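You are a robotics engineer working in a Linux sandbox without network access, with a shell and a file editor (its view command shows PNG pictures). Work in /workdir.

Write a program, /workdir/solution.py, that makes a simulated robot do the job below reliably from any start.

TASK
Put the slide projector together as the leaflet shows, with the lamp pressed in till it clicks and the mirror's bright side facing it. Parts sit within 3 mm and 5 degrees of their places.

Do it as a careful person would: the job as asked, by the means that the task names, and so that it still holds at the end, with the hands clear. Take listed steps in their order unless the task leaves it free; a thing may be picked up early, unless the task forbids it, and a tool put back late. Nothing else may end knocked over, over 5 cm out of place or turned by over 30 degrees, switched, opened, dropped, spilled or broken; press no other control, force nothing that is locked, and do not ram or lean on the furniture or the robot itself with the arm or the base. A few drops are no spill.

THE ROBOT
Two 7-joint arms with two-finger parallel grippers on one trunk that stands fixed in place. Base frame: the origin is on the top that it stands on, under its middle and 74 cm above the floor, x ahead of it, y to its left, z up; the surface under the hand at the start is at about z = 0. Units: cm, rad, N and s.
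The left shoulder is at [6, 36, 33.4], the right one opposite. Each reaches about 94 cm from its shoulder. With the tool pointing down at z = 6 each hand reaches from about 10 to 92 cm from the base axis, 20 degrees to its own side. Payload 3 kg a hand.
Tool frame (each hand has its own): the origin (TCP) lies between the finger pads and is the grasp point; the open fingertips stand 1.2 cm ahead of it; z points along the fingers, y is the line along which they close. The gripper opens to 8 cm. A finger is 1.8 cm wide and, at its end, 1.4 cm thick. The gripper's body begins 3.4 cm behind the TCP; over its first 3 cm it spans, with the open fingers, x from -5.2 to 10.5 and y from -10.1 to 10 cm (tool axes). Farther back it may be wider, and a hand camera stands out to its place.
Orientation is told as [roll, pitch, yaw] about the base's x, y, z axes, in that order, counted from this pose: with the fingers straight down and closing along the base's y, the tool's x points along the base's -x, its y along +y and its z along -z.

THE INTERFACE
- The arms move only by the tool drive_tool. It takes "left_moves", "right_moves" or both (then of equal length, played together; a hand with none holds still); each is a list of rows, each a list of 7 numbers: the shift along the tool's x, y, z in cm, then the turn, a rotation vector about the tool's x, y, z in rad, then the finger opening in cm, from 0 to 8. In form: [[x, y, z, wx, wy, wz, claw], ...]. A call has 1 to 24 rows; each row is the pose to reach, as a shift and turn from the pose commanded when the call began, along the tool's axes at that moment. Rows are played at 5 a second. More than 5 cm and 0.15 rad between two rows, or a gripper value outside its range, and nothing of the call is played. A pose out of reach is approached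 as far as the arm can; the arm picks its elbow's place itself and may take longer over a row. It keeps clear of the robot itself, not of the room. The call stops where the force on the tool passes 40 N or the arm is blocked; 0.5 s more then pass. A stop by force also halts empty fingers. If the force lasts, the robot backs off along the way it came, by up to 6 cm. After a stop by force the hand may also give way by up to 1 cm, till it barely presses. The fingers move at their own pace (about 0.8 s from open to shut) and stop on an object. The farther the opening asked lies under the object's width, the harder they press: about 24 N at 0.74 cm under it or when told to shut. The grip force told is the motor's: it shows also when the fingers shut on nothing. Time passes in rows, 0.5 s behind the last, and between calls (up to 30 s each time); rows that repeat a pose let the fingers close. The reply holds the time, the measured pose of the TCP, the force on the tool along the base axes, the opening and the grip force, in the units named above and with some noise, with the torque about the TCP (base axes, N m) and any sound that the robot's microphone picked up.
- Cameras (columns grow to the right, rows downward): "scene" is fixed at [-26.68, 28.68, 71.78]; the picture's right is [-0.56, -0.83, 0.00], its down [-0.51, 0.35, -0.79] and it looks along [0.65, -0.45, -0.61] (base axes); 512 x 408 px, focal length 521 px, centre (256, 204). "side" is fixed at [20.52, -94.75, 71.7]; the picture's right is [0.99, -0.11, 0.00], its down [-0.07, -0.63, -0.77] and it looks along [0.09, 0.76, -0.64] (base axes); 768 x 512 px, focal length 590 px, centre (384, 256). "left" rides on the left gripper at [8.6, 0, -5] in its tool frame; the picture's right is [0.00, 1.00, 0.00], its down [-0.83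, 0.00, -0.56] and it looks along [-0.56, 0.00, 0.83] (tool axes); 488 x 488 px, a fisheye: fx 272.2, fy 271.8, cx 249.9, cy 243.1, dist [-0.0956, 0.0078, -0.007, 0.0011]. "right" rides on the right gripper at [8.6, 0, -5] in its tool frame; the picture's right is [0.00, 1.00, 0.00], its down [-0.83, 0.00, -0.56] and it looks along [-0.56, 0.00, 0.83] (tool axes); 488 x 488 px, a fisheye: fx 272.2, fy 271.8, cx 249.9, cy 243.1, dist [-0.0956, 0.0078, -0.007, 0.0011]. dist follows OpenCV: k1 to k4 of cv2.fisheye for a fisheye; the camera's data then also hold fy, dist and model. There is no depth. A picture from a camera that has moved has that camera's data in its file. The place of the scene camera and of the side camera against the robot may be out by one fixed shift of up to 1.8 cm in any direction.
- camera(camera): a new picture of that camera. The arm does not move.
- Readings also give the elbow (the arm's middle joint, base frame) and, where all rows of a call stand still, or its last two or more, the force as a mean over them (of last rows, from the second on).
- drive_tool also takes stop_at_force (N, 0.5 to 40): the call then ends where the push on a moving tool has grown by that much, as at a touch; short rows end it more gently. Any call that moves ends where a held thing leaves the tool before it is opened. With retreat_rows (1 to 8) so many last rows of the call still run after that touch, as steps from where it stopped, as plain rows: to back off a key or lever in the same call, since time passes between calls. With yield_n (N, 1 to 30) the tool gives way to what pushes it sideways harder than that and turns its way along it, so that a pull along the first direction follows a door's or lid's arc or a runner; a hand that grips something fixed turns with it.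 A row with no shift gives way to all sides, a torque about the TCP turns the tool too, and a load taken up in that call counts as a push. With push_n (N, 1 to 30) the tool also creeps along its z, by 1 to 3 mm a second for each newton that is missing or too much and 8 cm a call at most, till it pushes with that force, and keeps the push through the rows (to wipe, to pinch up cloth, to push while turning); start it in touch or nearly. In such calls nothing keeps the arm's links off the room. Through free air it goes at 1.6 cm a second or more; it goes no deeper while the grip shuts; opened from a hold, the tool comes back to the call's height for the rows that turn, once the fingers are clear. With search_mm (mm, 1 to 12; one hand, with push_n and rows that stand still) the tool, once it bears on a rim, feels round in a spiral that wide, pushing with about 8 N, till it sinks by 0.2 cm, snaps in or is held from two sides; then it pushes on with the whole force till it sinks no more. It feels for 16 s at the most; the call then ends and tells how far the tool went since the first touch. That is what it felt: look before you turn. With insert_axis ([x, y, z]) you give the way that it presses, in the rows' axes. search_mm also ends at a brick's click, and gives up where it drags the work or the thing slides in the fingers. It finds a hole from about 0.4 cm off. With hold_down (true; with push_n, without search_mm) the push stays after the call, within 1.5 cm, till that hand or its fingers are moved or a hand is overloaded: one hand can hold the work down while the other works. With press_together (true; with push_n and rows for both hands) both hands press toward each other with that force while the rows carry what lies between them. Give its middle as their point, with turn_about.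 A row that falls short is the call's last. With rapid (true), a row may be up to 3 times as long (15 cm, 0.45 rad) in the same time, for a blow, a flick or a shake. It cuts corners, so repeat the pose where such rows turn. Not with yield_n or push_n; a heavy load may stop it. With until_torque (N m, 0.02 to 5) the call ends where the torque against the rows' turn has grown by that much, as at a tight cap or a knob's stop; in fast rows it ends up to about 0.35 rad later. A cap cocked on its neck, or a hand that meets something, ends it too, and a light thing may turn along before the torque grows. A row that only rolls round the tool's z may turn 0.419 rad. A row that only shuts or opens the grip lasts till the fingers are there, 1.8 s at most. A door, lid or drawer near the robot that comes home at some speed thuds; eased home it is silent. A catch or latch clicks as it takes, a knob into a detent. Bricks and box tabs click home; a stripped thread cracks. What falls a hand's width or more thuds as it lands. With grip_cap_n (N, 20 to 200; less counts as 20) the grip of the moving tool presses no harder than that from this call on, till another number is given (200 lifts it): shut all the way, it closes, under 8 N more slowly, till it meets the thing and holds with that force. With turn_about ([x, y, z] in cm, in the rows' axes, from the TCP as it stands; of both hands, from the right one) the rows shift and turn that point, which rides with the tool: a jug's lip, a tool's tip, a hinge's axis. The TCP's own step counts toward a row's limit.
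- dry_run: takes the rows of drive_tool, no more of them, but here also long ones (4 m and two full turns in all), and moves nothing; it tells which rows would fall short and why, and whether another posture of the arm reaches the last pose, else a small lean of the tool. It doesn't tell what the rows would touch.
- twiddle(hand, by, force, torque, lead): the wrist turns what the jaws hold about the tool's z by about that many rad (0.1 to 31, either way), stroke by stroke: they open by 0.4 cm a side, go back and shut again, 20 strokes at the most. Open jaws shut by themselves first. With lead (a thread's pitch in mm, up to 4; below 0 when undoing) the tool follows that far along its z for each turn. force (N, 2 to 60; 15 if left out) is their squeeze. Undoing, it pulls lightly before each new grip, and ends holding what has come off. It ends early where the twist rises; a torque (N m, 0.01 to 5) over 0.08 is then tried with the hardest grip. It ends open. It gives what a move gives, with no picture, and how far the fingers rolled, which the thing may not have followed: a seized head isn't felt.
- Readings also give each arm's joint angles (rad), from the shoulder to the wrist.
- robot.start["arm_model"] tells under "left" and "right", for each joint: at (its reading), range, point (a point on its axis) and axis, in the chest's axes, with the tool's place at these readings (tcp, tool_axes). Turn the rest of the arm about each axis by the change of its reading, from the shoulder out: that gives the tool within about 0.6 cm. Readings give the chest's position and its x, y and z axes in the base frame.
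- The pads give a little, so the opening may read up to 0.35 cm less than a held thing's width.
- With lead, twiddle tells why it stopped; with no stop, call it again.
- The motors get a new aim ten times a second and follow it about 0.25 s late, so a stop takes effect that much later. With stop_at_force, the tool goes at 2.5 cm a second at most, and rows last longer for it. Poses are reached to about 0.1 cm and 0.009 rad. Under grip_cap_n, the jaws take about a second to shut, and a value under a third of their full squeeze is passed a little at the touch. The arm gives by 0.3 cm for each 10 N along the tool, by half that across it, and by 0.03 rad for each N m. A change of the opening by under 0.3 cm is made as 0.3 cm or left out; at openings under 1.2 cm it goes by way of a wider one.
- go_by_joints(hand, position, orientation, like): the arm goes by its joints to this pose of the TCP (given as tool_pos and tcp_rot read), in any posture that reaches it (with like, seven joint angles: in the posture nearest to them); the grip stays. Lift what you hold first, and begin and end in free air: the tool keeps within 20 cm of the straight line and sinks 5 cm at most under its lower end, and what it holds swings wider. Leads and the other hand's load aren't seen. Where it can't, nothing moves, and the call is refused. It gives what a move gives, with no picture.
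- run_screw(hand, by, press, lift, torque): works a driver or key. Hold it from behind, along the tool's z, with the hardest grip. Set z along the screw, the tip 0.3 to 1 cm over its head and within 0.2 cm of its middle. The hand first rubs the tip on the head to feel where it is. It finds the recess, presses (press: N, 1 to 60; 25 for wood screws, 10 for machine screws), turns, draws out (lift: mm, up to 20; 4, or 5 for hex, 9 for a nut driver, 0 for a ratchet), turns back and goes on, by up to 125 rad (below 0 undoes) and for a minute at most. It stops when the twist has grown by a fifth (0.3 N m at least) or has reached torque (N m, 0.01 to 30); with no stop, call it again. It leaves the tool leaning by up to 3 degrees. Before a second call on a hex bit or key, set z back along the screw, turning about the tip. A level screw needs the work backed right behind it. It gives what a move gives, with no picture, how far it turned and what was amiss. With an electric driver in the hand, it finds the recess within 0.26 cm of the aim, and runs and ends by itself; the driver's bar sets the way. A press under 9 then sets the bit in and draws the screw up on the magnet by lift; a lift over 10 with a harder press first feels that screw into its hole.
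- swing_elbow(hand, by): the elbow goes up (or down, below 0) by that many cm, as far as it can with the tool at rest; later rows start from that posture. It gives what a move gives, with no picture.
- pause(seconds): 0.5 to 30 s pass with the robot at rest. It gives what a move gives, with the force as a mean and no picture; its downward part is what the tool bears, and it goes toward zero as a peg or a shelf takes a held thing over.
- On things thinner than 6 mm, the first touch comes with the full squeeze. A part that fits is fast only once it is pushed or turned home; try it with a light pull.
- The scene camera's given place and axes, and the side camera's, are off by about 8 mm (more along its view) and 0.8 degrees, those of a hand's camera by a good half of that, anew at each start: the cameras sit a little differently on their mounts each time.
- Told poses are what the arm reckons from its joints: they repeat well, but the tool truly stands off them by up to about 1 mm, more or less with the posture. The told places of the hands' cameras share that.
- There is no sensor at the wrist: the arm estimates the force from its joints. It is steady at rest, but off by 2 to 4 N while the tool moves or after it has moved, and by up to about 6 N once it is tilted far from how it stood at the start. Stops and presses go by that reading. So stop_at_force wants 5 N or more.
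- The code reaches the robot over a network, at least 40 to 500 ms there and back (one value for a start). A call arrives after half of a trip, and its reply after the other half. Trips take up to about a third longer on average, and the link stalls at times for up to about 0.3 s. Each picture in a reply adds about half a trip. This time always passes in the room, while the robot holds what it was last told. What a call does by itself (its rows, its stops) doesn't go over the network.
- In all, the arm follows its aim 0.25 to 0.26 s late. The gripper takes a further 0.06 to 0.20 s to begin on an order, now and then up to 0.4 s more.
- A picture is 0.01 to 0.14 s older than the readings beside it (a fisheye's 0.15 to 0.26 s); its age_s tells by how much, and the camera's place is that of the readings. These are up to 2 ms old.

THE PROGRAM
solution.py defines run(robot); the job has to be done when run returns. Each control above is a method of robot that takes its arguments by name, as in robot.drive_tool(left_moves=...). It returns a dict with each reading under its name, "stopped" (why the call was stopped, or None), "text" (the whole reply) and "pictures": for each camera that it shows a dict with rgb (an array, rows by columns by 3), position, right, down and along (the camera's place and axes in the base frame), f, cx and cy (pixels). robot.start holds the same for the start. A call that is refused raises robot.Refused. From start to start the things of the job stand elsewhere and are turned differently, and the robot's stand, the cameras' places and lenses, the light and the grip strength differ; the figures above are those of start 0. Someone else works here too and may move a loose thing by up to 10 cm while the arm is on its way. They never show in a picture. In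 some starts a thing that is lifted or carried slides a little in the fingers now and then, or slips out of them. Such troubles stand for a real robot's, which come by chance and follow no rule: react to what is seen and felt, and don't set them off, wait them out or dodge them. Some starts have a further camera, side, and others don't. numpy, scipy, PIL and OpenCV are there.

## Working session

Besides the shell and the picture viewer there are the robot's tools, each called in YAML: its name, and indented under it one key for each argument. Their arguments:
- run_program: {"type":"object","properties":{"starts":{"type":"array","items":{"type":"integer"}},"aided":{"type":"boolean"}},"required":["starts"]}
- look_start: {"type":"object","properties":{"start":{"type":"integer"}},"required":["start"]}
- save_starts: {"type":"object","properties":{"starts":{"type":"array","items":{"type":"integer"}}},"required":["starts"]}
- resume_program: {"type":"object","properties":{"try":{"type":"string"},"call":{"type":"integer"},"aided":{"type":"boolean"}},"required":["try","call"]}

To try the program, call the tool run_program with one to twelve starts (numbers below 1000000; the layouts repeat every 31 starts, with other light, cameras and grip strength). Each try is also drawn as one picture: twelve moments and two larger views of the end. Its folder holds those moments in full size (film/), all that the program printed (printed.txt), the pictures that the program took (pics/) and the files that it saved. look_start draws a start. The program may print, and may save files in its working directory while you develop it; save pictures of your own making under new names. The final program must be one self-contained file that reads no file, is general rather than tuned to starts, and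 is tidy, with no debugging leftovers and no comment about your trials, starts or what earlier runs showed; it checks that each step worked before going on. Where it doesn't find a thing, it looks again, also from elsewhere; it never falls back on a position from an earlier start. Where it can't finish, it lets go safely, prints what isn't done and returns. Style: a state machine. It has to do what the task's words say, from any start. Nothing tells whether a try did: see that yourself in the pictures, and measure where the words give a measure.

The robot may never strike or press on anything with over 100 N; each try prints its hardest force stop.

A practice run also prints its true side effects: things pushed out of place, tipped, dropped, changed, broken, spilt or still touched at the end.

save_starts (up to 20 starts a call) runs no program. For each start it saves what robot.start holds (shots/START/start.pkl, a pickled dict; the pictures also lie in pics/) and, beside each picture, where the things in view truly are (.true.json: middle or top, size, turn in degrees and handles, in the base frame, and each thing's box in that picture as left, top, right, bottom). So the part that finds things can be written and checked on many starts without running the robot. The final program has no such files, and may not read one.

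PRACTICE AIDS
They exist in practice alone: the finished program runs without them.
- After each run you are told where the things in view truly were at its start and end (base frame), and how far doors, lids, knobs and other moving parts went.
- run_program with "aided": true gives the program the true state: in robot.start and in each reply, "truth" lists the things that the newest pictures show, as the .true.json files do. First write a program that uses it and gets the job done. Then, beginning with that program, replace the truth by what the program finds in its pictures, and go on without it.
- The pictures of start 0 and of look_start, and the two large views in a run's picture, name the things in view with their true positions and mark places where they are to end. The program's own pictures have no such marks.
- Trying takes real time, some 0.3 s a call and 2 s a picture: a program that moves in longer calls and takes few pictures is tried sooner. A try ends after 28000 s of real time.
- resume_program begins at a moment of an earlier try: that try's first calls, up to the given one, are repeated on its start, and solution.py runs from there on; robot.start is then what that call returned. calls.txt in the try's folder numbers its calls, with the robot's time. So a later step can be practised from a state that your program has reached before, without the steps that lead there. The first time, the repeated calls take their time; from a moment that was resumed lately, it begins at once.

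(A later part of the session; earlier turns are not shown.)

```bash
cd /workdir; cat src/00_head.py src/20_vision.py
```

```text
"""Assemble the slide projector with two 7-joint arms (units: cm, rad, N)."""
import collections
import contextlib
import dataclasses
import functools
import heapq
import itertools
import math

import cv2
import numpy as np
from scipy import ndimage
from scipy.spatial.transform import Rotation

EX, EY, EZ = np.eye(3)


# --------------------------------------------------------------------------
# Geometry: poses are 4 x 4 matrices in the base frame
# --------------------------------------------------------------------------

def unit(v):
    v = np.asarray(v, float)
    return v / (np.linalg.norm(v, axis=-1, keepdims=True) + 1e-12)


def pose(position=(0, 0, 0), rotation=None):
    T = np.eye(4)
    T[:3, 3] = position
    if rotation is not None:
        T[:3, :3] = rotation
    return T


def shift(x=0.0, y=0.0, z=0.0):
    return pose((x, y, z))


def turn(axis, angle):
    return pose(rotation=Rotation.from_rotvec(unit(axis) * angle).as_matrix())


def twist(x):
    """Pose from a shift and a rotation vector, or a stack of poses from a stack of them."""
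    x = np.asarray(x, float)
    T = np.tile(np.eye(4), x.shape[:-1] + (1, 1))
    T[..., :3, 3], T[..., :3, :3] = x[..., :3], Rotation.from_rotvec(x[..., 3:]).as_matrix()
    return T


def motions(**amounts):
    """A stack of poses, each made of shifts (x, y, z) and turns (rx, ry, rz) in the order given."""
    axes = dict(zip(('x', 'y', 'z', 'rx', 'ry', 'rz'), np.eye(6)))
    return functools.reduce(np.matmul, [twist(np.outer(values, axes[name])) for name, values in amounts.items()])


def untwist(T):
    return np.r_[T[:3, 3], Rotation.from_matrix(T[:3, :3]).as_rotvec()]


def inv(T):
    return pose(-T[:3, 3] @ T[:3, :3], T[:3, :3].T)


def apply(T, points):
    return np.asarray(points, float) @ T[:3, :3].T + T[:3, 3]


def frame(position, z, x_hint):
    """Pose with this z axis, and its x axis as near to x_hint as can be."""
    z = unit(z)
    y = unit(np.cross(z, x_hint))
    return pose(position, np.column_stack([np.cross(y, z), y, z]))


def between(A, B, s):
    """The pose at fraction s of the straight way from A to B."""
    return A @ twist(s * untwist(inv(A) @ B))


def gap(A, B):
    """Distance and angle between two poses."""
    x = untwist(inv(A) @ B)
    return np.linalg.norm(x[:3]), np.linalg.norm(x[3:])


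def heading(v):
    return math.atan2(v[1], v[0])


def flat(x, y, z, yaw):
    return shift(x, y, z) @ turn(EZ, yaw)


def boxes(*spans):
    """Boxes from (x0, x1, y0, y1, z0, z1): their poses and their half sizes."""
    spans = np.array(spans, float).reshape(-1, 3, 2)
    return (np.array([pose(c) for c in spans.mean(2)]).reshape(-1, 4, 4),
            np.abs(spans[..., 1] - spans[..., 0]) / 2)


def moved(T, solid):
    return T @ solid[0], solid[1]


def joined(solids):
    solids = [boxes()] + list(solids)
    return np.concatenate([s[0] for s in solids]), np.concatenate([s[1] for s in solids])


def in_frames(points, frames):
    """Each point in each of the frames."""
    axes = frames[:, :3, :3]
    local = points @ axes.transpose(1, 0, 2).reshape(3, -1) - np.einsum('bi,bij->bj', frames[:, :3, 3], axes).ravel()
    return local.reshape(*points.shape[:-1], len(frames), 3)


def point_gaps(points, solid):
    """Distance of each point from the nearest box, negative inside."""
    d = np.abs(in_frames(points, solid[0])) - solid[1]
    return (np.linalg.norm(np.maximum(d, 0), axis=-1) + np.minimum(d.max(-1), 0)).min(-1)


def box_gaps(poses, solid, obstacles, far=4.0):
    """Least gap (up to far) between a solid at each pose and the obstacles."""
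    A = poses[:, None] @ solid[0]
    B, half_b = obstacles
    local = in_frames(A[..., :3, 3], B)
    rough = np.linalg.norm(np.maximum(np.abs(local) - half_b, 0), axis=-1)
    n, a, b = np.nonzero(rough - np.linalg.norm(solid[1], axis=1)[:, None] < far)
    gaps = np.full(len(poses), float(far))
    if len(n):
        R = B[b, :3, :3].transpose(0, 2, 1) @ A[n, a, :3, :3]
        t, ha, hb, size = local[n, a, b], solid[1][a], half_b[b], np.abs(R)
        best = np.maximum(
            (np.abs(t) - hb - np.einsum('kij,kj->ki', size, ha)).max(1),
            (np.abs(np.einsum('ki,kij->kj', t, R)) - ha - np.einsum('ki,kij->kj', hb, size)).max(1))
        for i, j in itertools.product(range(3), repeat=2):
            i1, i2, j1, j2 = (i + 1) % 3, (i + 2) % 3, (j + 1) % 3, (j + 2) % 3
            apart = (np.abs(t[:, i2] * R[:, i1, j] - t[:, i1] * R[:, i2, j])
                     - hb[:, i1] * size[:, i2, j] - hb[:, i2] * size[:, i1, j]
                     - ha[:, j1] * size[:, i, j2] - ha[:, j2] * size[:, i, j1])
            length = np.hypot(R[:, i1, j], R[:, i2, j])
            best = np.maximum(best, np.where(length > 0.02, apart / (length + 1e-9), -np.inf))
        np.minimum.at(gaps, n, best)
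    return gaps


def cheapest(options, weigh, estimate, patience):
    """The (cost, result) of least cost among (cost, item) options, or None.

    weigh(item) gives (further cost, result) or None; estimate(item) is a quick guess at that
    further cost. Once there is a result, only so many more items are weighed.
    """
    queue = [(cost, k, cost, item, False) for k, (cost, item) in enumerate(options) if cost < math.inf]
    heapq.heapify(queue)
    best = None
    while queue and patience > 0 and queue[0][0] < (best[0] if best else math.inf):
        _, k, cost, item, estimated = heapq.heappop(queue)
        if not estimated:
            heapq.heappush(queue, (cost + estimate(item), k, cost, item, True))
            continue
        outcome = weigh(item)
        if outcome and (best is None or cost + outcome[0] < best[0]):
            best = cost + outcome[0], outcome[1]
        patience -= best is not None
    return best


# --------------------------------------------------------------------------
# Seeing: coloured shapes are matched to the pictures of the hand cameras
# --------------------------------------------------------------------------

# Per shade: mean and spread of redness, yellowness and brightness (all logarithmic), against the table's wood.
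COLOURS = {
    'table': [((0.005, 0.02, -0.15), (0.022, 0.05, 0.4)), ((0.01, 0.06, -1.0), (0.035, 0.07, 0.35))],
    'board': [((-0.05, -0.055, 0.05), (0.016, 0.04, 0.4))],
    'cream': [((-0.075, -0.19, 0.2), (0.02, 0.05, 0.35))],
    'brass': [((-0.25, 0.6, -0.45), (0.1, 0.28, 0.45))],
    'grey': [((-0.05, -0.32, 0.05), (0.035, 0.055, 0.4))],
    'black': [((-0.015, -0.3, -1.05), (0.04, 0.1, 0.4)), ((0.0, -0.08, -1.55), (0.045, 0.13, 0.3))],
    'red': [((0.8, -0.1, -0.6), (0.2, 0.13, 0.45))],
    'green': [((-0.75, 0.08, -0.6), (0.22, 0.11, 0.4))],
    'blue': [((-0.05, -0.85, -0.62), (0.08, 0.14, 0.4))],
}
# The channels of a judged picture: the colours, any other colour, and a lens, which looks black or blue.
HUES = [*COLOURS, None, 'lens']
ANY = HUES.index(None)
WOOD = (0.1, 0.44, 4.65)
# Edges are sought within so many pixels of where they are expected, round by round.
REACHES = (5, 3, 2, 1.5)


def block(colour, x0, x1, y0, y1, z0, z1, bevel=0.0):
    corners = lambda b, z: [(x0 + b, y0 + b, z), (x1 - b, y0 + b, z), (x1 - b, y1 - b, z), (x0 + b, y1 - b, z)]
    return colour, np.array([corners(0, z0), corners(bevel, z1)], float)


def drum(colour, z0, z1, r0, r1=None, at=np.eye(4)):
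    angles = np.arange(20) * math.tau / 20
    ring = lambda r, z: np.column_stack([r * np.cos(angles), r * np.sin(angles), np.full(20, z)])
    return colour, apply(at, [ring(r0 * 1.006, z0), ring((r1 or r0) * 1.006, z1)])


class Hull:
    """Convex pieces, each bounded by planes, for casting rays at."""

    def __init__(self, normals, offsets, firsts):
        self.normals, self.offsets, self.firsts = normals, offsets, firsts

    @classmethod
    def around(cls, solid):
        frames, half = solid
        axes = frames[:, :3, :3].transpose(0, 2, 1)
        normals = np.concatenate([axes, -axes], 1)
        offsets = np.einsum('bij,bj->bi', normals, frames[:, :3, 3]) + np.tile(half, 2)
        return cls(normals.reshape(-1, 3), offsets.ravel(), np.arange(len(half)) * 6)

    def cast(self, eye, rays):
        """The distance to the first hit of each ray (inf for none) and the plane that is hit."""
        slope = rays @ self.normals.T
        reach = (self.offsets - self.normals @ eye) / np.where(np.abs(slope) < 1e-9, 1e-9, slope)
        entering = np.where(slope < -1e-9, reach, -np.inf)
        enter = np.maximum.reduceat(entering, self.firsts, axis=1)
        leave = np.minimum.reduceat(np.where(slope < -1e-9, np.inf, reach), self.firsts, axis=1)
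        depth = np.where((enter < leave) & (enter > 0), enter, np.inf).min(1)
        return depth, (entering == depth[:, None]).argmax(1)


class Shape(Hull):
    """What a thing looks like: coloured pieces, with points on their faces, their edges and in a halo around."""

    def __init__(self, *pieces, step=0.35, halo_below=math.inf):
        normals, offsets, firsts, colours, triangles, edges = [], [], [], [], [], []
        for colour, (lower, upper) in pieces:
            first, n = len(normals), len(lower)
            firsts.append(first)
            faces = [np.array([lower[k], lower[(k + 1) % n], upper[(k + 1) % n], upper[k]]) for k in range(n)]
            for face in faces + [lower[::-1], upper]:
                triangles += [(len(normals), face[0], face[k], face[k + 1]) for k in range(1, len(face) - 1)]
                normals.append(unit(np.cross(face[1] - face[0], face[2] - face[1])))
                offsets.append(normals[-1] @ face[0])
                colours.append(HUES.index(colour))
            for k, (a, b, c, d) in enumerate(faces if colour else []):
                for p, q, other in ((a, b, n), (d, c, n + 1), (b, c, (k + 1) % n)):
                    count = max(1, round(np.linalg.norm(q - p) / step))
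                    edges += [(p + (q - p) * (i + 0.5) / count, unit(q - p), normals[first + k],
                               normals[first + other], [colours[-1]] * 3) for i in range(count)]
        super().__init__(np.array(normals), np.array(offsets), np.array(firsts))
        self.pieces, self.colours = pieces, np.array(colours)
        *self.edges, hues = np.array(edges).transpose(1, 0, 2)
        self.corners = np.concatenate([piece[1].reshape(-1, 3) for piece in pieces])
        self.spots = self.sprinkle(triangles)
        points, _, first, second = self.edges
        outward = unit(first + second)
        outermost = (outward @ self.corners.T).max(1) < (points * outward).sum(1) + 0.3
        pick = np.random.default_rng(0).permutation(np.flatnonzero(outermost & (points[:, 2] < halo_below)))
        self.halo = (points + 1.8 * step * outward)[pick], first[pick], second[pick], hues[pick, 0].astype(int)

    def sprinkle(self, triangles, count=4000):
        """Points, normals and colours on the outer faces; small patches get more than their share."""
        random = np.random.default_rng(0)
        plane, a, b, c = (np.array(column) for column in zip(*triangles))
        area = np.linalg.norm(np.cross(b - a, c - a), axis=1)
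        weight = area / np.sqrt(np.bincount(self.colours[plane], area))[self.colours[plane]]
        pick = random.choice(len(area), count, p=weight / weight.sum())
        points = np.einsum('ni,inj->nj', random.dirichlet([1.6] * 3, count), np.array([a, b, c])[:, pick])
        plane = plane[pick]
        outside = (points + 0.02 * self.normals[plane]) @ self.normals.T - self.offsets
        keep = (np.maximum.reduceat(outside, self.firsts, axis=1).min(1) > 0) & (self.colours[plane] != ANY)
        return points[keep], self.normals[plane[keep]], self.colours[plane[keep]]


class View:
    """A fisheye picture from a hand's camera, with the colour of each pixel judged."""

    def __init__(self, arm, picture):
        self.arm, self.tool = arm, arm.tool
        self.focal = np.array([picture['f'], picture['fy']])
        self.centre = np.array([picture['cx'], picture['cy']])
        self.angles = np.linspace(0, 1.2, 300)
        self.radii = self.angles * np.polyval([*picture['dist'][::-1], 1], self.angles ** 2)
        self.rgb = picture['rgb'].astype(np.float32)
        self.size = np.array(self.rgb.shape[1::-1])
        self.robot = Hull.around(arm.in_sight())
        self.judge_colours()

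    def judge_colours(self):
        light = np.log(cv2.GaussianBlur(self.rgb, (0, 0), 0.7) + 3)
        tint = light @ np.array([[1, 0, 1 / 3], [-1.5, 1, 1 / 3], [0.5, -1, 1 / 3]], np.float32)
        wood = tint[(np.abs(tint - WOOD) < (0.06, 0.15, 1.1)).all(2)]
        if len(wood) > 5000:
            self.arm.wood = np.median(wood, axis=0)
        self.tint = tint - self.arm.wood
        odds = [sum((1 + (((self.tint - mean) / spread) ** 2).sum(2) / 6) ** -4.5 / np.prod(spread)
                    for mean, spread in shades) for shades in COLOURS.values()]
        odds = np.dstack(odds + [np.full(tint.shape[:2], 0.05)])
        chance = (odds / odds.sum(2, keepdims=True)).astype(np.float32)
        self.chance = np.dstack([chance, chance[..., HUES.index('black')] + chance[..., HUES.index('blue')]])

    @property
    def pose(self):
        return self.tool @ self.arm.mount

    def pixels(self, points):
        """Pixel places of points given in the camera's frame."""
        across = np.hypot(points[..., 0], points[..., 1]) + 1e-9
        radius = np.interp(np.arctan2(across, points[..., 2]), self.angles, self.radii)
        return points[..., :2] * (radius / across)[..., None] * self.focal + self.centre

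    def rays(self, pixels):
        """Directions of pixels in the camera's frame."""
        xy = (pixels - self.centre) / self.focal
        angle = np.interp(np.linalg.norm(xy, axis=-1), self.radii, self.angles)[..., None]
        return np.concatenate([unit(xy) * np.sin(angle), np.cos(angle)], -1)

    def shows(self, pixels):
        return (np.linalg.norm(pixels - self.centre, axis=-1) < 0.475 * self.size.min())

    def open_depth(self, pixels, others):
        """How far the pixels can see before the robot or another thing is in the way."""
        C = self.pose
        rays = self.rays(pixels) @ C[:3, :3].T
        depth = self.robot.cast(C[:3, 3], rays)[0]
        for thing in others:
            shape, into = thing.kind.shape, inv(thing.pose)
            eye, turned = apply(into, C[:3, 3]), rays @ into[:3, :3].T
            near = np.linalg.norm(np.cross(turned, eye), axis=1) < np.linalg.norm(shape.corners, axis=1).max()
            depth[near] = np.minimum(depth[near], shape.cast(eye, turned[near])[0])
        return np.where(self.shows(pixels), depth, 0)

    def shows_well(self, thing, others, within=27):
        """Whether a thing is near, and mostly in sight."""
        local = apply(inv(self.pose) @ thing.pose, thing.kind.shape.spots[0][:60])
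        distance = np.linalg.norm(local, axis=1)
        return distance.mean() < within and np.mean(self.open_depth(self.pixels(local), others) > distance) > 0.7

    def depth_map(self, others, cell=6):
        grid = np.stack(np.meshgrid(*(np.arange(cell / 2, size + cell, cell) for size in self.size)), -1)
        depth = self.open_depth(grid.reshape(-1, 2), others).reshape(grid.shape[:2])
        return np.repeat(np.repeat(depth, cell, 0), cell, 1)

    def likeness(self, shape, poses, count, depth):
        """For each pose: the shape's colour and all that is in sight, on its faces and just around it."""
        into = inv(self.pose) @ poses
        turned = into[:, :3, :3].transpose(0, 2, 1)
        sums = []
        for points, *normals, colours in ([part[:count] for part in group] for group in (shape.spots, shape.halo)):
            points = points @ turned + into[:, None, :3, 3]
            distance = np.linalg.norm(points, axis=-1)
            facing = [-np.einsum('nki,nki->nk', normal @ turned, points) / distance for normal in normals]
            weight = np.maximum(facing[0], 0) if len(facing) == 1 else facing[0] * facing[1] < 0.05
            x, y = np.moveaxis(np.clip(self.pixels(points) + 0.5, 0, self.size - 1).astype(int), -1, 0)
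            weight = weight * (distance < depth[y, x] + 0.7)
            sums += [(weight * self.chance[y, x, colours]).sum(1), weight.sum(1)]
        return np.array(sums)

    def outline(self, shape, T, others):
        """The shape's edges in sight: points, their pixels, directions across, colours on both sides."""
        into = inv(self.pose) @ T
        eye = inv(into)[:3, 3]
        points, along, first, second = shape.edges
        front = [((eye - points) * normal).sum(1) > 0 for normal in (first, second)]
        keep = (front[0] != front[1]) | front[0] & ((first * second).sum(1) < 0.9)
        points, along = points[keep], along[keep]
        distance = np.linalg.norm(points - eye, axis=1)
        pixels = self.pixels(apply(into, points))
        along = self.pixels(apply(into, points + 0.01 * along)) - pixels
        across = unit(along)[:, ::-1] * (1, -1)
        keep = shape.cast(eye, unit(points - eye))[0] > distance - 0.12
        keep &= np.linalg.norm(along, axis=1) * distance > 0.004 * self.focal[0]
        points, pixels, across, distance = points[keep], pixels[keep], across[keep], distance[keep]
        sides, keep = [], True
        for side in (-1, 1):
            depth, plane = shape.cast(eye, self.rays(pixels + 1.2 * side * across) @ into[:3, :3])
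            sides.append((np.minimum(depth, 1e3), np.where(depth < 1e3, shape.colours[plane], -1), plane))
            keep &= self.open_depth(pixels + 2 * side * across, others) > distance - 0.5
        (depth_a, colour_a, plane_a), (depth_b, colour_b, plane_b) = sides
        crease = (shape.normals[plane_a] * shape.normals[plane_b]).sum(1) < 0.3
        keep &= (colour_a != colour_b) | (np.abs(depth_a - depth_b) > 1) | crease & (depth_a < 1e3)
        keep &= (colour_a != ANY) & (colour_b != ANY)
        return points[keep], pixels[keep], across[keep], np.column_stack([colour_a, colour_b])[keep]

    def find_edges(self, pixels, across, colours, reach):
        """How far from each expected edge the likeliest real one lies, and how clear it is (0 to 1)."""
        steps = np.arange(-math.ceil(reach) - 3, math.ceil(reach) + 3.1, 0.5)
        line = pixels[:, None] + steps[:, None] * across[:, None]
        beside = across[:, None, ::-1] * (1, -1)
        profile = sum(cv2.remap(self.rgb, (line + k * beside).astype(np.float32), None, cv2.INTER_LINEAR)
                      for k in (-1.5, 0, 1.5)) / 3
        brightness = profile.mean((1, 2), keepdims=True) + 25
        profile = profile @ np.array([[0.5, 2, 0], [0.5, -2, 2], [0.5, 0, -2]]) / brightness
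        change = np.linalg.norm(profile[:, 7:-3] - profile[:, 3:-7], axis=2)
        x, y = np.moveaxis(np.clip(line + 0.5, 0, self.size - 1).astype(int), -1, 0)
        fits = np.zeros_like(change)
        for side, colour in zip((1, -1), colours.T):
            chance = ndimage.uniform_filter1d(self.chance[y, x, colour[:, None]], 3)
            fits = np.maximum(fits, side * (chance[:, :-10] - chance[:, 10:]) * (colour >= 0)[:, None])
        fits = np.where((colours[:, 0] == colours[:, 1])[:, None], 0.5, 0.25 + 0.75 * fits)
        clear = (fits * change / (change + 0.12))[:, 1:-1]
        before, peak, after, steps = change[:, :-2], change[:, 1:-1], change[:, 2:], steps[6:-6]
        clear *= (peak >= before) & (peak > after)
        best = np.arange(len(clear)), np.argmax(clear * np.exp(-0.7 * (steps / reach) ** 2), axis=1)
        lean = (after - before)[best] / ((2 * peak - before - after)[best] + 1e-9)
        return steps[best[1]] + 0.25 * np.clip(lean, -1, 1), clear[best]


def refine(shape, T, views, others, spread, about=None, reaches=REACHES, calibrate=False):
    """Fit a pose to the edges in the views; return it and how well it fits (0 to 1).

    spread is how far it may be off in the frame `about`; with calibrate the camera's mount is fitted too.
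    """
    about = pose(T[:3, 3]) if about is None else about
    arm, mount = views[0].arm, views[0].arm.mount
    spread = np.r_[spread, [0.4, 0.4, 1.0, 0.008, 0.008, 0.008] if calibrate else []]
    x, quality = np.zeros(len(spread)), 0.0
    place = lambda x: about @ twist(x[:6]) @ inv(about) @ T
    for reach in reaches:
        marks = []
        for view in views:
            points, pixels, across, colours = view.outline(shape, place(x), others)
            if len(points) > 5:
                offset, clear = view.find_edges(pixels, across, colours, reach)
                marks.append((view, points, pixels + offset[:, None] * across, across, clear))
        if not marks:
            return T, 0.0

        def misses(x):
            result = []
            for view, points, found, across, _ in marks:
                camera = view.tool @ mount @ twist(x[6:]) if calibrate else view.pose
                result.append(((view.pixels(apply(inv(camera) @ place(x), points)) - found) * across).sum(1))
            return np.concatenate(result)

        clear = np.concatenate([mark[4] for mark in marks])
        miss = misses(x)
        J = np.column_stack([misses(x + step) - miss for step in 1e-4 * np.eye(len(x))]) / 1e-4
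        step = np.zeros(len(x))
        for tolerance in np.linspace(reach, 0.35 * reach, 6):
            weight = clear * min(1, 100 / len(clear)) / (1 + ((miss + J @ step) / tolerance) ** 2)
            step = np.linalg.solve((J.T * weight) @ J + np.diag(spread ** -2.0),
                                   -(J.T * weight) @ miss - x / spread ** 2)
        x = x + step
        quality = np.mean(clear / (1 + (miss + J @ step) ** 4))
        if calibrate:
            arm.mount = mount @ twist(x[6:])
    return place(x), quality


class Matcher:
    """Rates poses of a shape by the colours that the views show there."""

    def __init__(self, shape, views, others):
        self.shape, self.views, self.others = shape, views, others
        self.depths = [view.depth_map(others) for view in views]
        self.random = np.random.default_rng(0)

    def rate(self, poses, count=120):
        rates = []
        for part in np.array_split(poses, 1 + len(poses) * count // 200000):
            right, faces, spilt, around = sum(view.likeness(self.shape, part, count, depth)
                                              for view, depth in zip(self.views, self.depths))
            rates.append(right / (faces + 0.03 * count) * (1 - 0.9 * (spilt + 0.01 * count) / (around + 0.02 * count)))
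        return np.concatenate(rates)

    def near_colour(self, points, colour, radius):
        """Which points have that colour near them in each view that shows them."""
        shown, near = 0, 0
        for view, depth in zip(self.views, self.depths):
            away = ndimage.distance_transform_edt(view.chance[..., HUES.index(colour)] < 0.6)
            local = apply(inv(view.pose), points)
            distance = np.linalg.norm(local, axis=1)
            x, y = np.clip(view.pixels(local), 0, view.size - 1).astype(int).T
            seen = distance < depth[y, x]
            shown, near = shown + seen, near + seen * (away[y, x] * distance < radius * view.focal[0])
        return near > 0.5 * shown

    def polish(self, T, spread, about=None, rounds=7):
        """Climb from a pose to a better one by ever smaller random steps; nothing sinks into the table."""
        about = pose(T[:3, 3]) if about is None else about
        x = np.zeros(6)
        for k in range(rounds):
            tries = x + self.random.normal(size=(90, 6)) * spread * 0.75 ** k
            poses = about @ twist(tries) @ inv(about) @ T
            sunk = -(poses[:, 2, :3] @ self.shape.corners.T).min(1) - poses[:, 2, 3]
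            rates = self.rate(poses) - 0.003 * ((tries / spread) ** 2).sum(1) - 0.3 * np.maximum(sunk - 0.1, 0)
            x = tries[np.argsort(-rates)[:9]].mean(0)
        return about @ twist(x) @ inv(about) @ T

    def settle(self, T, spread, about=None, reaches=REACHES):
        """Fit to the edges; return the pose and its merit from colours and edges together."""
        T, quality = refine(self.shape, T, self.views, self.others, spread, about, reaches)
        return T, math.sqrt(quality * self.rate(T[None], 400)[0])

    def fits_near(self, starts, spread, about=None, reaches=REACHES):
        """The fits, each with its merit, from some poses, each taken as it is and polished."""
        starts = [*starts, *(self.polish(T, spread, about) for T in starts)]
        return [self.settle(T, spread, about, reaches) for T in starts]

    def best_near(self, starts, spread):
        return max(self.fits_near(starts, np.array(spread)), key=lambda fit: fit[1])

    def fits_around(self, T):
        """The fits from several wide climbs, for a part that may lean on something."""
        spread = np.array([0.8, 0.8, 1.2, 0.3, 0.3, 0.2])
        return [self.settle(self.polish(T, spread, rounds=11), 0.25 * spread) for _ in range(6)]

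    def vacant(self, poses):
        """Which poses are not taken by another thing."""
        points = self.shape.spots[0][:12] @ poses[:, :3, :3].transpose(0, 2, 1) + poses[:, None, :3, 3]
        taken = joined([boxes((0, 1, 0, 1, -99, -98))] + [thing.solid for thing in self.others])
        return (point_gaps(points, taken) < 0.4).mean(1) < 0.6

    def search(self, kind, rests, area, hints=()):
        """The best pose, and its merit, of a kind that rests in the area (x0, x1, y0, y1) or as a hint has it."""
        step = 0.25 * kind.girth
        grid = np.stack(np.meshgrid(np.arange(*area[:2], step), np.arange(*area[2:], step), [0.0]), -1).reshape(-1, 3)
        poses = [np.reshape(hints, (-1, 4, 4))]
        for rest in rests:
            places = grid[self.near_colour(grid + rest[:3, 3], kind.colour, kind.span)]
            turned = np.array([turn(EZ, yaw) @ rest for yaw in np.arange(24) * math.tau / 24])
            poses.append(np.tile(turned, (len(places), 1, 1)))
            poses[-1][:, :3, 3] += np.repeat(places, 24, axis=0)
        poses = np.concatenate(poses)
        poses = poses[np.argsort(-self.rate(poses, 30))[:3000]]
        poses = poses[self.vacant(poses)][:1500]
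        poses = poses[np.argsort(-self.rate(poses))]
        found = []
        for _ in range(12):
            if not len(poses) or len(found) == 6:
                break
            T = self.polish(poses[0], np.array([step, step, *kind.play[:3], 0.2]))
            if self.vacant(T[None])[0]:
                found.append((self.rate(T[None], 400)[0], T))
            alike = np.linalg.norm(poses[:, :3, 3] - poses[0, :3, 3], axis=1) < 2.5 * step
            alike &= np.minimum(*(axes @ axes[0] for axes in (poses[:, :3, kind.axis], poses[:, 2, :3]))) > 0.8
            poses = poses[~alike]
        fits = [self.settle(T, [step, step, *kind.play, 0.2]) for rate, T in found
                if rate >= 0.8 * max(rate for rate, _ in found)]
        return max((fit for fit in fits if self.vacant(fit[0][None])[0]), key=lambda fit: fit[1], default=(None, 0.0))
```

```bash
cd /workdir; cat src/40_job.py
```

```text
# --------------------------------------------------------------------------
# The job: a state machine. Each state is a method that returns the next one.
# --------------------------------------------------------------------------

# Until the leaflet is found, the arms keep out of where it may stand.
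ANY_LEAFLET = boxes((36, 80, -60, 20, 0, 28))
OVERVIEWS = {'left': ((33, 18, 0), (33, -6, 0)), 'right': ((33, -56, 0), (33, -30, 0))}
SURVEY_HEIGHTS = (44, 47, 50, 53)
TOUCH_FORCE = 8
PRESS_FORCE = 34
# A step is given up after so many states, a trouble counting for several.
STATES_PER_STEP, TROUBLE_WEIGHT = 320, 8
VAIN_SEARCHES = 6
LOOKS_PER_GRIP = 10
# The barrel's groove leaves little play, so each further attempt aims a little otherwise along the bed.
GROOVE_AIMS = (0, 0.12, -0.12, 0.24, -0.24)


class Job:

    def __init__(self, robot):
        self.robot = robot
        self.arms = Arm(robot, 'left'), Arm(robot, 'right')
        self.arms[0].other, self.arms[1].other = self.arms[::-1]
        self.scene, self.views, self.bed = Scene(), [], None
        self.fitted = [None] * len(STEPS)
        self.part, self.move, self.seat = None, None, None
        self.looks, self.clicked, self.vain_searches = 0, False, 0
        self.failures, self.bed_sought = [], set()
        self.groove_aims, self.survey_heights = itertools.cycle(GROOVE_AIMS), itertools.cycle(SURVEY_HEIGHTS)

    def run(self):
        state, spent = self.survey, collections.Counter()
        while state and spent[self.step] < STATES_PER_STEP and self.vain_searches < VAIN_SEARCHES:
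            spent[self.step] += TROUBLE_WEIGHT if state == self.recover else 1
            try:
                state = state()
            except (Trouble, self.robot.Refused) as trouble:
                print(f'{self.kind.name if self.bed else "survey"}: {trouble}')
                state = self.recover
        if state:
            self.give_up()

    @property
    def step(self):
        """The first step of the leaflet that isn't done, else the last."""
        return next((k for k, part in enumerate(self.fitted) if not part), len(STEPS) - 1)

    @property
    def kind(self):
        return STEPS[self.step][0]

    # Helpers

    def travel(self, arm, posture, obstacles=None):
        """Park the other arm, then go to a posture."""
        if obstacles is None:
            obstacles = self.scene.obstacles(arm.held, arm.other.held)
        if np.abs(arm.other.joints - PARKED[arm.other.side]).max() > 0.1:
            arm.other.travel(PARKED[arm.other.side], obstacles)
        arm.travel(posture, obstacles)

    def look(self, arm):
        """A view from where the arm is; the last ten are kept."""
        self.views = [*self.views[-9:], arm.look()]
        return self.views[-1]

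    def look_at(self, point, distance, arms=None, dislike=lambda camera: 0, obstacles=None):
        """A view of a point by the arm that gets there most easily."""
        if obstacles is None:
            obstacles = self.scene.obstacles(*(arm.held for arm in self.arms))
        options = [(arm.viewpoint(np.array(point, float), distance, joined([obstacles, ANY_PART]), dislike), arm)
                   for arm in arms or self.arms]
        options = [(*found, arm) for found, arm in options if found]
        if not options:
            raise Trouble('there is no place to look from')
        _, posture, arm = min(options, key=lambda option: option[0])
        self.travel(arm, posture, obstacles)
        return self.look(arm)

    def afresh(self, camera):
        """Dislike of the places that the last views were taken from."""
        return sum(0.4 * max(0, 12 - gap(camera, view.pose)[0]) for view in self.views[-3:])

    def confirm(self, found, views):
        """Whether a find holds from a further side; else it is struck out."""
        try:
            closer = self.look_at(found.pose[:3, 3], 18, dislike=self.afresh)
        finally:
            self.scene.things.remove(found)
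        holds_up = self.scene.follow(found, [*views, closer])
        self.scene.things += [found] * holds_up
        return holds_up

    def planner(self, part, *left_out):
        return Planner(self.arms, part.kind, self.scene.obstacles(part, *left_out), self.failures)

    def places(self, part):
        """The part's poses in the projector, each with a cost."""
        goal = next(goal for (kind, goal), done in zip(STEPS, self.fitted) if kind is part.kind and not done)
        return [(0, self.bed.pose @ goal @ twin) for twin in part.kind.twins]

    def spots(self, *left_out):
        return self.scene.clear_spots(self.scene.obstacles(*left_out), self.bed.pose)

    def plan(self, part, *left_out):
        """The best move for a part, to its place or else to a better spot; None if there is none."""
        planner, places = self.planner(part, *left_out), self.places(part)
        options = [planner.move(part.pose, places)]
        if not options[0] or options[0][0] > 8:
            relay = planner.relay(part.pose, places, self.spots(part))
            options.append(relay and (relay[0] + 3, relay[1]))
        return min(filter(None, options), key=lambda option: option[0], default=(0, None))[1]

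    def sits_right(self, part, goal, views):
        """Whether the views show a part in its place; None where they don't show the part clearly."""
        others, slack = self.scene.others(part), 2.5 if part.kind is LAMP else 1
        matcher = Matcher(part.kind.shape, views, others)
        there = matcher.settle(goal, slack * np.array([0.06, 0.06, 0.04, 0.01, 0.01, 0.01]))
        near = matcher.best_near([goal, shift(z=1.5) @ goal], [0.4, 0.4, 0.6, 0.08, 0.08, 0.05])
        T, merit = there if there[1] > 0.92 * near[1] else near
        if merit < 0.8 * LEAST_MERIT:
            return None
        distance, angle = misfit(part.kind, T, goal)
        right = distance < 0.3 * slack and angle < 0.065 * slack
        if part.kind is BARREL and near[0][2, 2] < -0.03:  # its collar rides on the edge of the groove
            T, right = near[0], False
        if part.kind is MIRROR and sum(bright_side(T, view, others) for view in views) < -0.2:
            T, right = T @ HALF_TURN, False
        part.pose = goal if right else squared(part.kind, T)
        return right

    def check_place(self, step, part, view):
        """Raise a trouble unless a part is seen in its place; a doubt is settled with views from other sides."""
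        place, views = STEPS[step][1], [view]
        while not (right := self.sits_right(part, self.bed.pose @ place, views)) and len(views) < 3:
            views.append(self.look_at(apply(self.bed.pose, place[:3, 3]), 18, dislike=self.afresh))
            self.scene.follow_bed(views)
        if not right:
            part.fitted, self.fitted[step], self.part = False, None, part
            if right is None:
                self.scene.things.remove(part)
            raise Trouble('it does not sit in its place')

    # States: finding things

    def survey(self):
        """Look over the table with both hands, and find the leaflet and the bed in front of it."""
        for arm in self.arms:
            arm.drive(shift(z=max(0, 37 - arm.tool[2, 3])) @ arm.aim, step=4.5)
        self.scene, self.views, height = Scene(), [], next(self.survey_heights)
        for arm in self.arms:
            for point in OVERVIEWS[arm.side]:
                toward = lambda camera: 3 * np.linalg.norm(unit(camera[:3, 3] - point) - (0.3, 0, 0.95))
                self.look_at(point, height, [arm], toward, ANY_LEAFLET)
        leaflet = self.scene.find(LEAFLET, self.views)
        if not (leaflet and self.scene.find(BED, self.views, (WORK_AREA[0], leaflet.pose[0, 3], *WORK_AREA[2:]))):
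            self.vain_searches += 1
            raise Trouble('the leaflet or the bed is not in sight')
        return self.calibrate

    def calibrate(self):
        """Look at the bed from several sides: that tells how it stands and how each camera sits."""
        (leaflet, bed), overviews = self.scene.things, list(self.views)
        near = {arm: [] for arm in self.arms[::-1]}
        for arm, views in near.items():
            alike = lambda camera: sum(4 * max(0, 1.4 - gap(camera, view.pose)[1]) ** 2 for view in views)
            while len(views) < 3:
                views.append(self.look_at(bed.pose[:3, 3] + 3 * EZ, 22, [arm], alike))

        def fit(arm, T):
            arm.mount, spread = arm.told_mount, [1, 1, 0.01, 0.001, 0.001, 0.1]
            T, _ = refine(BED.shape, T, near[arm], [leaflet], spread, reaches=(14, 10, 6, 4), calibrate=True)
            views = [view for view in self.views if view.arm is arm]
            return refine(BED.shape, T, views, [leaflet], spread, reaches=(4, 2.5, 1.5, 1.5), calibrate=True)

        start = max(bed.pose, bed.pose @ HALF_TURN, key=lambda T: sum(fit(arm, T)[1] for arm in self.arms))
        poses, qualities = zip(*(fit(arm, start) for arm in self.arms))
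        if min(qualities) < 0.3 or gap(*poses)[0] > 0.6:
            raise Trouble('the bed does not fit the pictures')
        bed.pose = between(*poses, 0.5)
        leaflet.pose, _ = refine(LEAFLET.shape, leaflet.pose, overviews, [bed], [1, 1, 0.1, 0.005, 0.005, 0.05],
                                 reaches=(6, 4, 2.5, 1.5))
        self.bed, self.views = bed, overviews
        return self.take_stock

    def take_stock(self):
        """Find the parts and their boards in the overviews."""
        find = lambda kind, area=WORK_AREA: self.scene.find(kind, self.views, area)
        find(HOOD)
        plates = [plate.pose[:3, 3] for plate in map(find, (MIRROR, FILTER, CARRIER)) if plate]
        if plates:
            for kind, radius in ((CONDENSER, 15), (CONDENSER, 15), (GLASS_BOARD, 9)):
                find(kind, around(np.mean(plates, axis=0), radius))
        for kind in (HOOD_BOARD, BARREL, LAMP):
            find(kind)
        return self.choose

    def seek(self):
        """Look for the missing part, first where it was last, then all over; a find must hold from a second side."""
        lost = self.part and self.part.kind is self.kind and not self.part.fitted
        points = [self.part.pose[:3, 3] * (1, 1, 0)] * 2 if lost else []
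        points += [self.bed.pose[:3, 3] + (x, y, 0) for y in (25, 0, -25, 45, -45) for x in (10, -8)]
        views, place = [], self.bed.pose @ STEPS[self.step][1]
        for point in points:
            with contextlib.suppress(Trouble):
                views = [*views[-1:], self.look_at(point, 28, dislike=self.afresh)]
                self.scene.update(views[-1])
                found = self.scene.find(self.kind, views, around(point, 24), True, 0.85 * LEAST_MERIT, [place])
                if found and self.confirm(found, views):
                    return self.choose
        self.vain_searches += 1
        raise Trouble('it is nowhere to be seen')

    # States: planning

    def choose(self):
        """Take up the next step of the leaflet, and plan the move for its part."""
        if all(self.fitted):
            return self.review
        parts = self.scene.loose(self.kind)
        if len(parts) < sum(kind is self.kind and not done for (kind, _), done in zip(STEPS, self.fitted)):
            return self.seek
        for self.part in parts:
            self.move = self.plan(self.part)
            if self.move:
                return self.approach
        return self.make_room

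    def make_room(self):
        """No grasp reaches the part: set a neighbour aside, or else find out anew how it lies."""
        neighbours = [thing for thing in self.scene.loose() if 0 < gap(thing.pose, self.part.pose)[0] < 18]
        for neighbour in sorted(neighbours, key=lambda thing: gap(thing.pose, self.part.pose)[0]):
            if self.plan(self.part, neighbour):
                relay = self.planner(neighbour).relay(neighbour.pose, self.places(neighbour), self.spots())
                if relay:
                    self.part, self.move = neighbour, relay[1]
                    return self.approach
        self.scene.things.remove(self.part)
        raise Trouble('no grasp reaches it')

    def replan(self):
        """The part has shifted in the fingers: plan its way down for the grip as it is now."""
        arm, planner, places = self.move.arm, self.planner(self.part), self.places(self.part)
        grasp = Grasp(inv(arm.grip), arm.width, 0, self.move.grasp.rough)
        put = self.move.final and planner.put(arm, grasp, places)
        final = bool(put)
        spots = self.spots(self.part)
        spun = lambda targets: [(cost, T @ twin) for cost, T in targets for twin in self.part.kind.twins]
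        put = (put or planner.put(arm, grasp, spun(planner.stops(places, spots)))
               or planner.put(arm, grasp, spun((0, rest) for rest in planner.rests(spots))))
        if not put:
            return self.set_down
        self.move = Move(arm, grasp, None, *put[1], final)
        return self.carry

    # States: moving a part

    def approach(self):
        """Go above the part and look whether the plan still holds."""
        arm, take, before = self.move.arm, self.move.take, self.part.pose
        self.travel(arm, take.posture)
        arm.set_jaws(take.opening)
        self.scene.update(self.look(arm), self.part)
        if self.part not in self.scene.things:
            raise Trouble('it is no longer where it was')
        distance, angle = gap(before, self.part.pose)
        take = take.moved_to(self.part.pose @ inv(before) @ take.poses[-1])
        if distance > 1.5 or angle > 0.3 or not self.planner(self.part).still_clear(take):
            raise Trouble('it lies otherwise than planned for')
        if not arm.can_drive(take.poses):
            self.failures.append((arm, take.poses[-1], 10))
            raise Trouble('the arm does not reach that grasp')
        self.move = self.move._replace(take=take)
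        return self.grasp

    def grasp(self):
        """Go down, shut the jaws, check the width and lift."""
        arm, grasp, (hover, above, contact) = self.move.arm, self.move.grasp, self.move.take.poses
        self.failures.append((arm, contact, 2))
        arm.drive(hover)
        down = all(arm.drive(T, step=step, stop_at_force=TOUCH_FORCE)
                   for T, step in ((drawn_off(contact), 0.5), (contact, 0.25)))
        if not down and gap(arm.tool, contact)[0] > 0.5:
            arm.drive(hover, step=1)
            raise Trouble('the hand met something on its way down')
        arm.set_jaws(0)
        least = min(grasp.width, 0.6 * self.part.kind.girth) if grasp.rough else grasp.width
        if not least - 0.4 < arm.width < grasp.width + 0.6:
            arm.let_go(self.move.take.opening)
            arm.drive(hover)
            self.scene.things.remove(self.part)
            raise Trouble('the jaws missed it')
        lag = (inv(arm.tool) @ contact)[:3, 3] * (1, 0, 1)
        arm.held, arm.grip, self.looks = self.part, pose(lag) @ inv(grasp.pose), 0
        if not (arm.drive(above, step=1) and arm.drive(hover, step=2)):
            raise Trouble('the lift was stopped')
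        return self.check_grip

    def check_grip(self):
        """See how the part sits in the fingers, and go on with the plan if it still holds."""
        arm, put = self.move.arm, self.move.put
        view = self.look(arm)
        arm.check_held()
        self.looks += 1
        if self.looks > LOOKS_PER_GRIP or not self.scene.follow_held(view, self.move.grasp.rough, self.looks > 2):
            return self.set_down
        contact = self.move.target @ inv(arm.grip)
        distance, angle = gap(contact, put.poses[-1])
        if distance > 1 or angle > 0.2 or not self.planner(self.part).still_clear(put.moved_to(contact)):
            return self.replan
        if np.abs(arm.joints - put.posture).max() > 0.25:
            return self.carry
        self.seat = self.move.target
        return self.line_up if self.move.final else self.lower

    def line_up(self):
        """By the view from right above, see that the bed is still there and correct the aim across it."""
        view, bed, others = self.views[-1], self.bed.pose, self.scene.others(self.bed)
        sideways = [0.003, 0.15, 0.003, 0.0003, 0.0003, 0.001]
        T, quality = refine(BED.shape, bed, [view], others, sideways, bed, (4, 3, 2, 1.5))
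        if quality > 0.3:
            self.seat = T @ inv(bed) @ self.seat
        lost = quality < 0.16 and len(view.outline(BED.shape, bed, others)[0]) > 30
        if lost and self.step not in self.bed_sought:
            return self.find_bed
        if self.part.kind is BARREL:
            self.seat = self.seat @ shift(z=next(self.groove_aims))
        return self.lower

    def find_bed(self):
        """The bed may have been shifted: look at it with the free hand, then plan the held part's way anew."""
        arm = self.move.arm
        self.bed_sought.add(self.step)
        arm.rise()
        views = [self.look_at(self.bed.pose[:3, 3], distance, [arm.other], self.afresh) for distance in (36, 27, 27)]
        self.scene.follow_bed(views, anywhere=True)
        return self.replan

    def carry(self):
        self.travel(self.move.arm, self.move.put.posture)
        return self.check_grip

    def seated(self):
        """Whether the held part has come down as far as it should."""
        return -0.35 < self.part.pose[2, 3] - self.seat[2, 3] < (0.55 if self.part.kind is LAMP else 0.3)

    def lower(self):
        """Lower the part till it rests."""
        arm = self.move.arm
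        contact = self.seat @ inv(arm.grip)
        arm.drive(shift(z=arm.tool[2, 3] - contact[2, 3]) @ contact, step=0.5)
        for height, step in ((4, 0.45), (2.9, 0.25), (-0.6, 0.2)):
            if not arm.drive(shift(z=height) @ contact, step=step, stop_at_force=TOUCH_FORCE):
                break
            arm.aim = arm.tool  # the next stretch then makes up for what the arm lags behind
        self.clicked = self.part.kind is LAMP and 'snap' in arm.heard
        arm.check_held()
        sure = self.seated() and self.part.kind is not BARREL
        return self.release if sure or not self.move.final else self.feel

    def feel(self):
        """The part may have slid in the fingers, or sit on a rim beside its seat: look, then feel for the seat.

        The barrel would only tip under the push, so it is lifted and aimed anew instead.
        """
        arm = self.move.arm
        self.scene.follow_held(self.look(arm), rough=False, known=True)
        aside = np.linalg.norm((self.part.pose - self.seat)[:2, 3])
        if aside > 0.45 or misfit(self.part.kind, self.part.pose, self.seat)[1] > 0.1:
            raise Trouble('it has shifted in the fingers')
        if not self.seated() and self.part.kind is not BARREL:
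            arm.feel_down()
            self.clicked = self.part.kind is LAMP and 'snap' in arm.heard
        arm.check_held()
        if self.seated():
            return self.release
        if self.looks > 3 and self.step not in self.bed_sought:
            return self.find_bed
        raise Trouble('it does not go in')

    def release(self):
        """Let go and draw the hand back."""
        arm, put = self.move.arm, self.move.put
        hover = shift(z=put.poses[0][2, 3] - arm.tool[2, 3]) @ arm.aim
        arm.let_go(put.opening)
        arm.drive(hover, step=1.5)
        self.part.pose = squared(self.part.kind, self.move.target)
        return self.inspect if self.move.final else self.choose

    def set_down(self):
        """The grip is of no use: lower the part onto the bare table, however it hangs, and let go."""
        arm = self.move.arm
        obstacles = self.scene.obstacles(self.part)
        tools = [pose((*spot[:2], SAFE_HEIGHT + 8)) @ spin @ pose(rotation=arm.tool[:3, :3])
                 for spot in self.spots(self.part) for spin in SPINS[::3]]
        postures = [arm.posture_for(T, obstacles, arm.joints, arm.solid()) for T in tools]
        if any(postures):
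            self.travel(arm, min(filter(None, postures), key=lambda option: option[0])[1])
        arm.lay_down()
        self.scene.things.remove(self.part)
        raise Trouble('it hung badly and was laid down')

    # States: checking

    def inspect(self):
        """See that the part has stayed in its place."""
        self.check_place(self.step, self.part, self.look(self.move.arm))
        return self.press if self.kind is LAMP and not self.clicked else self.advance

    def press(self):
        """Press the lamp with the shut fingertips, harder and harder, till it clicks."""
        planner, tip = self.planner(self.part), Grasp(frame((0, 0, 4.53), -EZ, EX), 0, 0)
        options = [(*put, arm) for arm in self.arms for put in [planner.put(arm, tip, self.places(self.part))] if put]
        if not options:
            raise Trouble('no hand gets at it to press')
        _, (way, _), arm = min(options, key=lambda option: option[0])
        hover, above, contact = way.poses
        self.travel(arm, way.posture)
        arm.set_jaws(0, force=200)
        arm.drive(above, step=1.5)
        unloaded, offset, free = arm.force[2], 0.8 * EZ, True
        while free and not self.clicked and offset[2] > -3 and arm.force[2] - unloaded < PRESS_FORCE:
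            offset = offset + np.r_[np.clip((contact - arm.tool)[:2, 3], -0.1, 0.1), -0.2]
            free = arm.drive(pose(offset) @ contact, step=0.5, rest=2, give=4)
            self.clicked = 'snap' in arm.heard
        home = arm.tool[2, 3] - contact[2, 3] < 0.1
        arm.drive(above, step=1)
        arm.drive(hover)
        if not (self.clicked or home):
            raise Trouble('it did not click')
        return self.advance

    def advance(self):
        print(f'{self.kind.name}: fitted')
        self.part.fitted, self.fitted[self.step] = True, self.part
        return self.choose

    def review(self):
        """A last look at the parts that are in sight."""
        view = self.look_at(apply(self.bed.pose, (5, 0, 7)), 22)
        for step, part in enumerate(self.fitted):
            if part.kind in (HOOD, CARRIER, BARREL):
                self.check_place(step, part, view)
        return self.finish

    # States: troubles and the end

    def recover(self):
        """After a trouble: lift the hands, then go on with a part that is still held or plan afresh."""
        if not self.bed:
            return self.survey
        for arm in self.arms:
            if arm.held:
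                arm.set_jaws(0)
                if arm.width < 0.2:
                    self.scene.things.remove(arm.held)
                    arm.held = None
            arm.rise()
        return self.check_grip if any(arm.held for arm in self.arms) else self.choose

    def finish(self):
        self.park()
        print('The projector is assembled.')

    def give_up(self):
        """Lay down what is held, draw back and tell what is left."""
        with contextlib.suppress(Trouble):
            if any(arm.held for arm in self.arms):
                self.set_down()
        for arm in self.arms:
            if arm.held:
                arm.lay_down()
        self.park()
        print('Not done:', ', '.join(kind.name for (kind, _), part in zip(STEPS, self.fitted) if not part))

    def park(self):
        for arm in self.arms:
            arm.rise()
        with contextlib.suppress(Trouble):
            self.travel(self.arms[0], PARKED['left'], None if self.bed else ANY_LEAFLET)


def run(robot):
    Job(robot).run()
```

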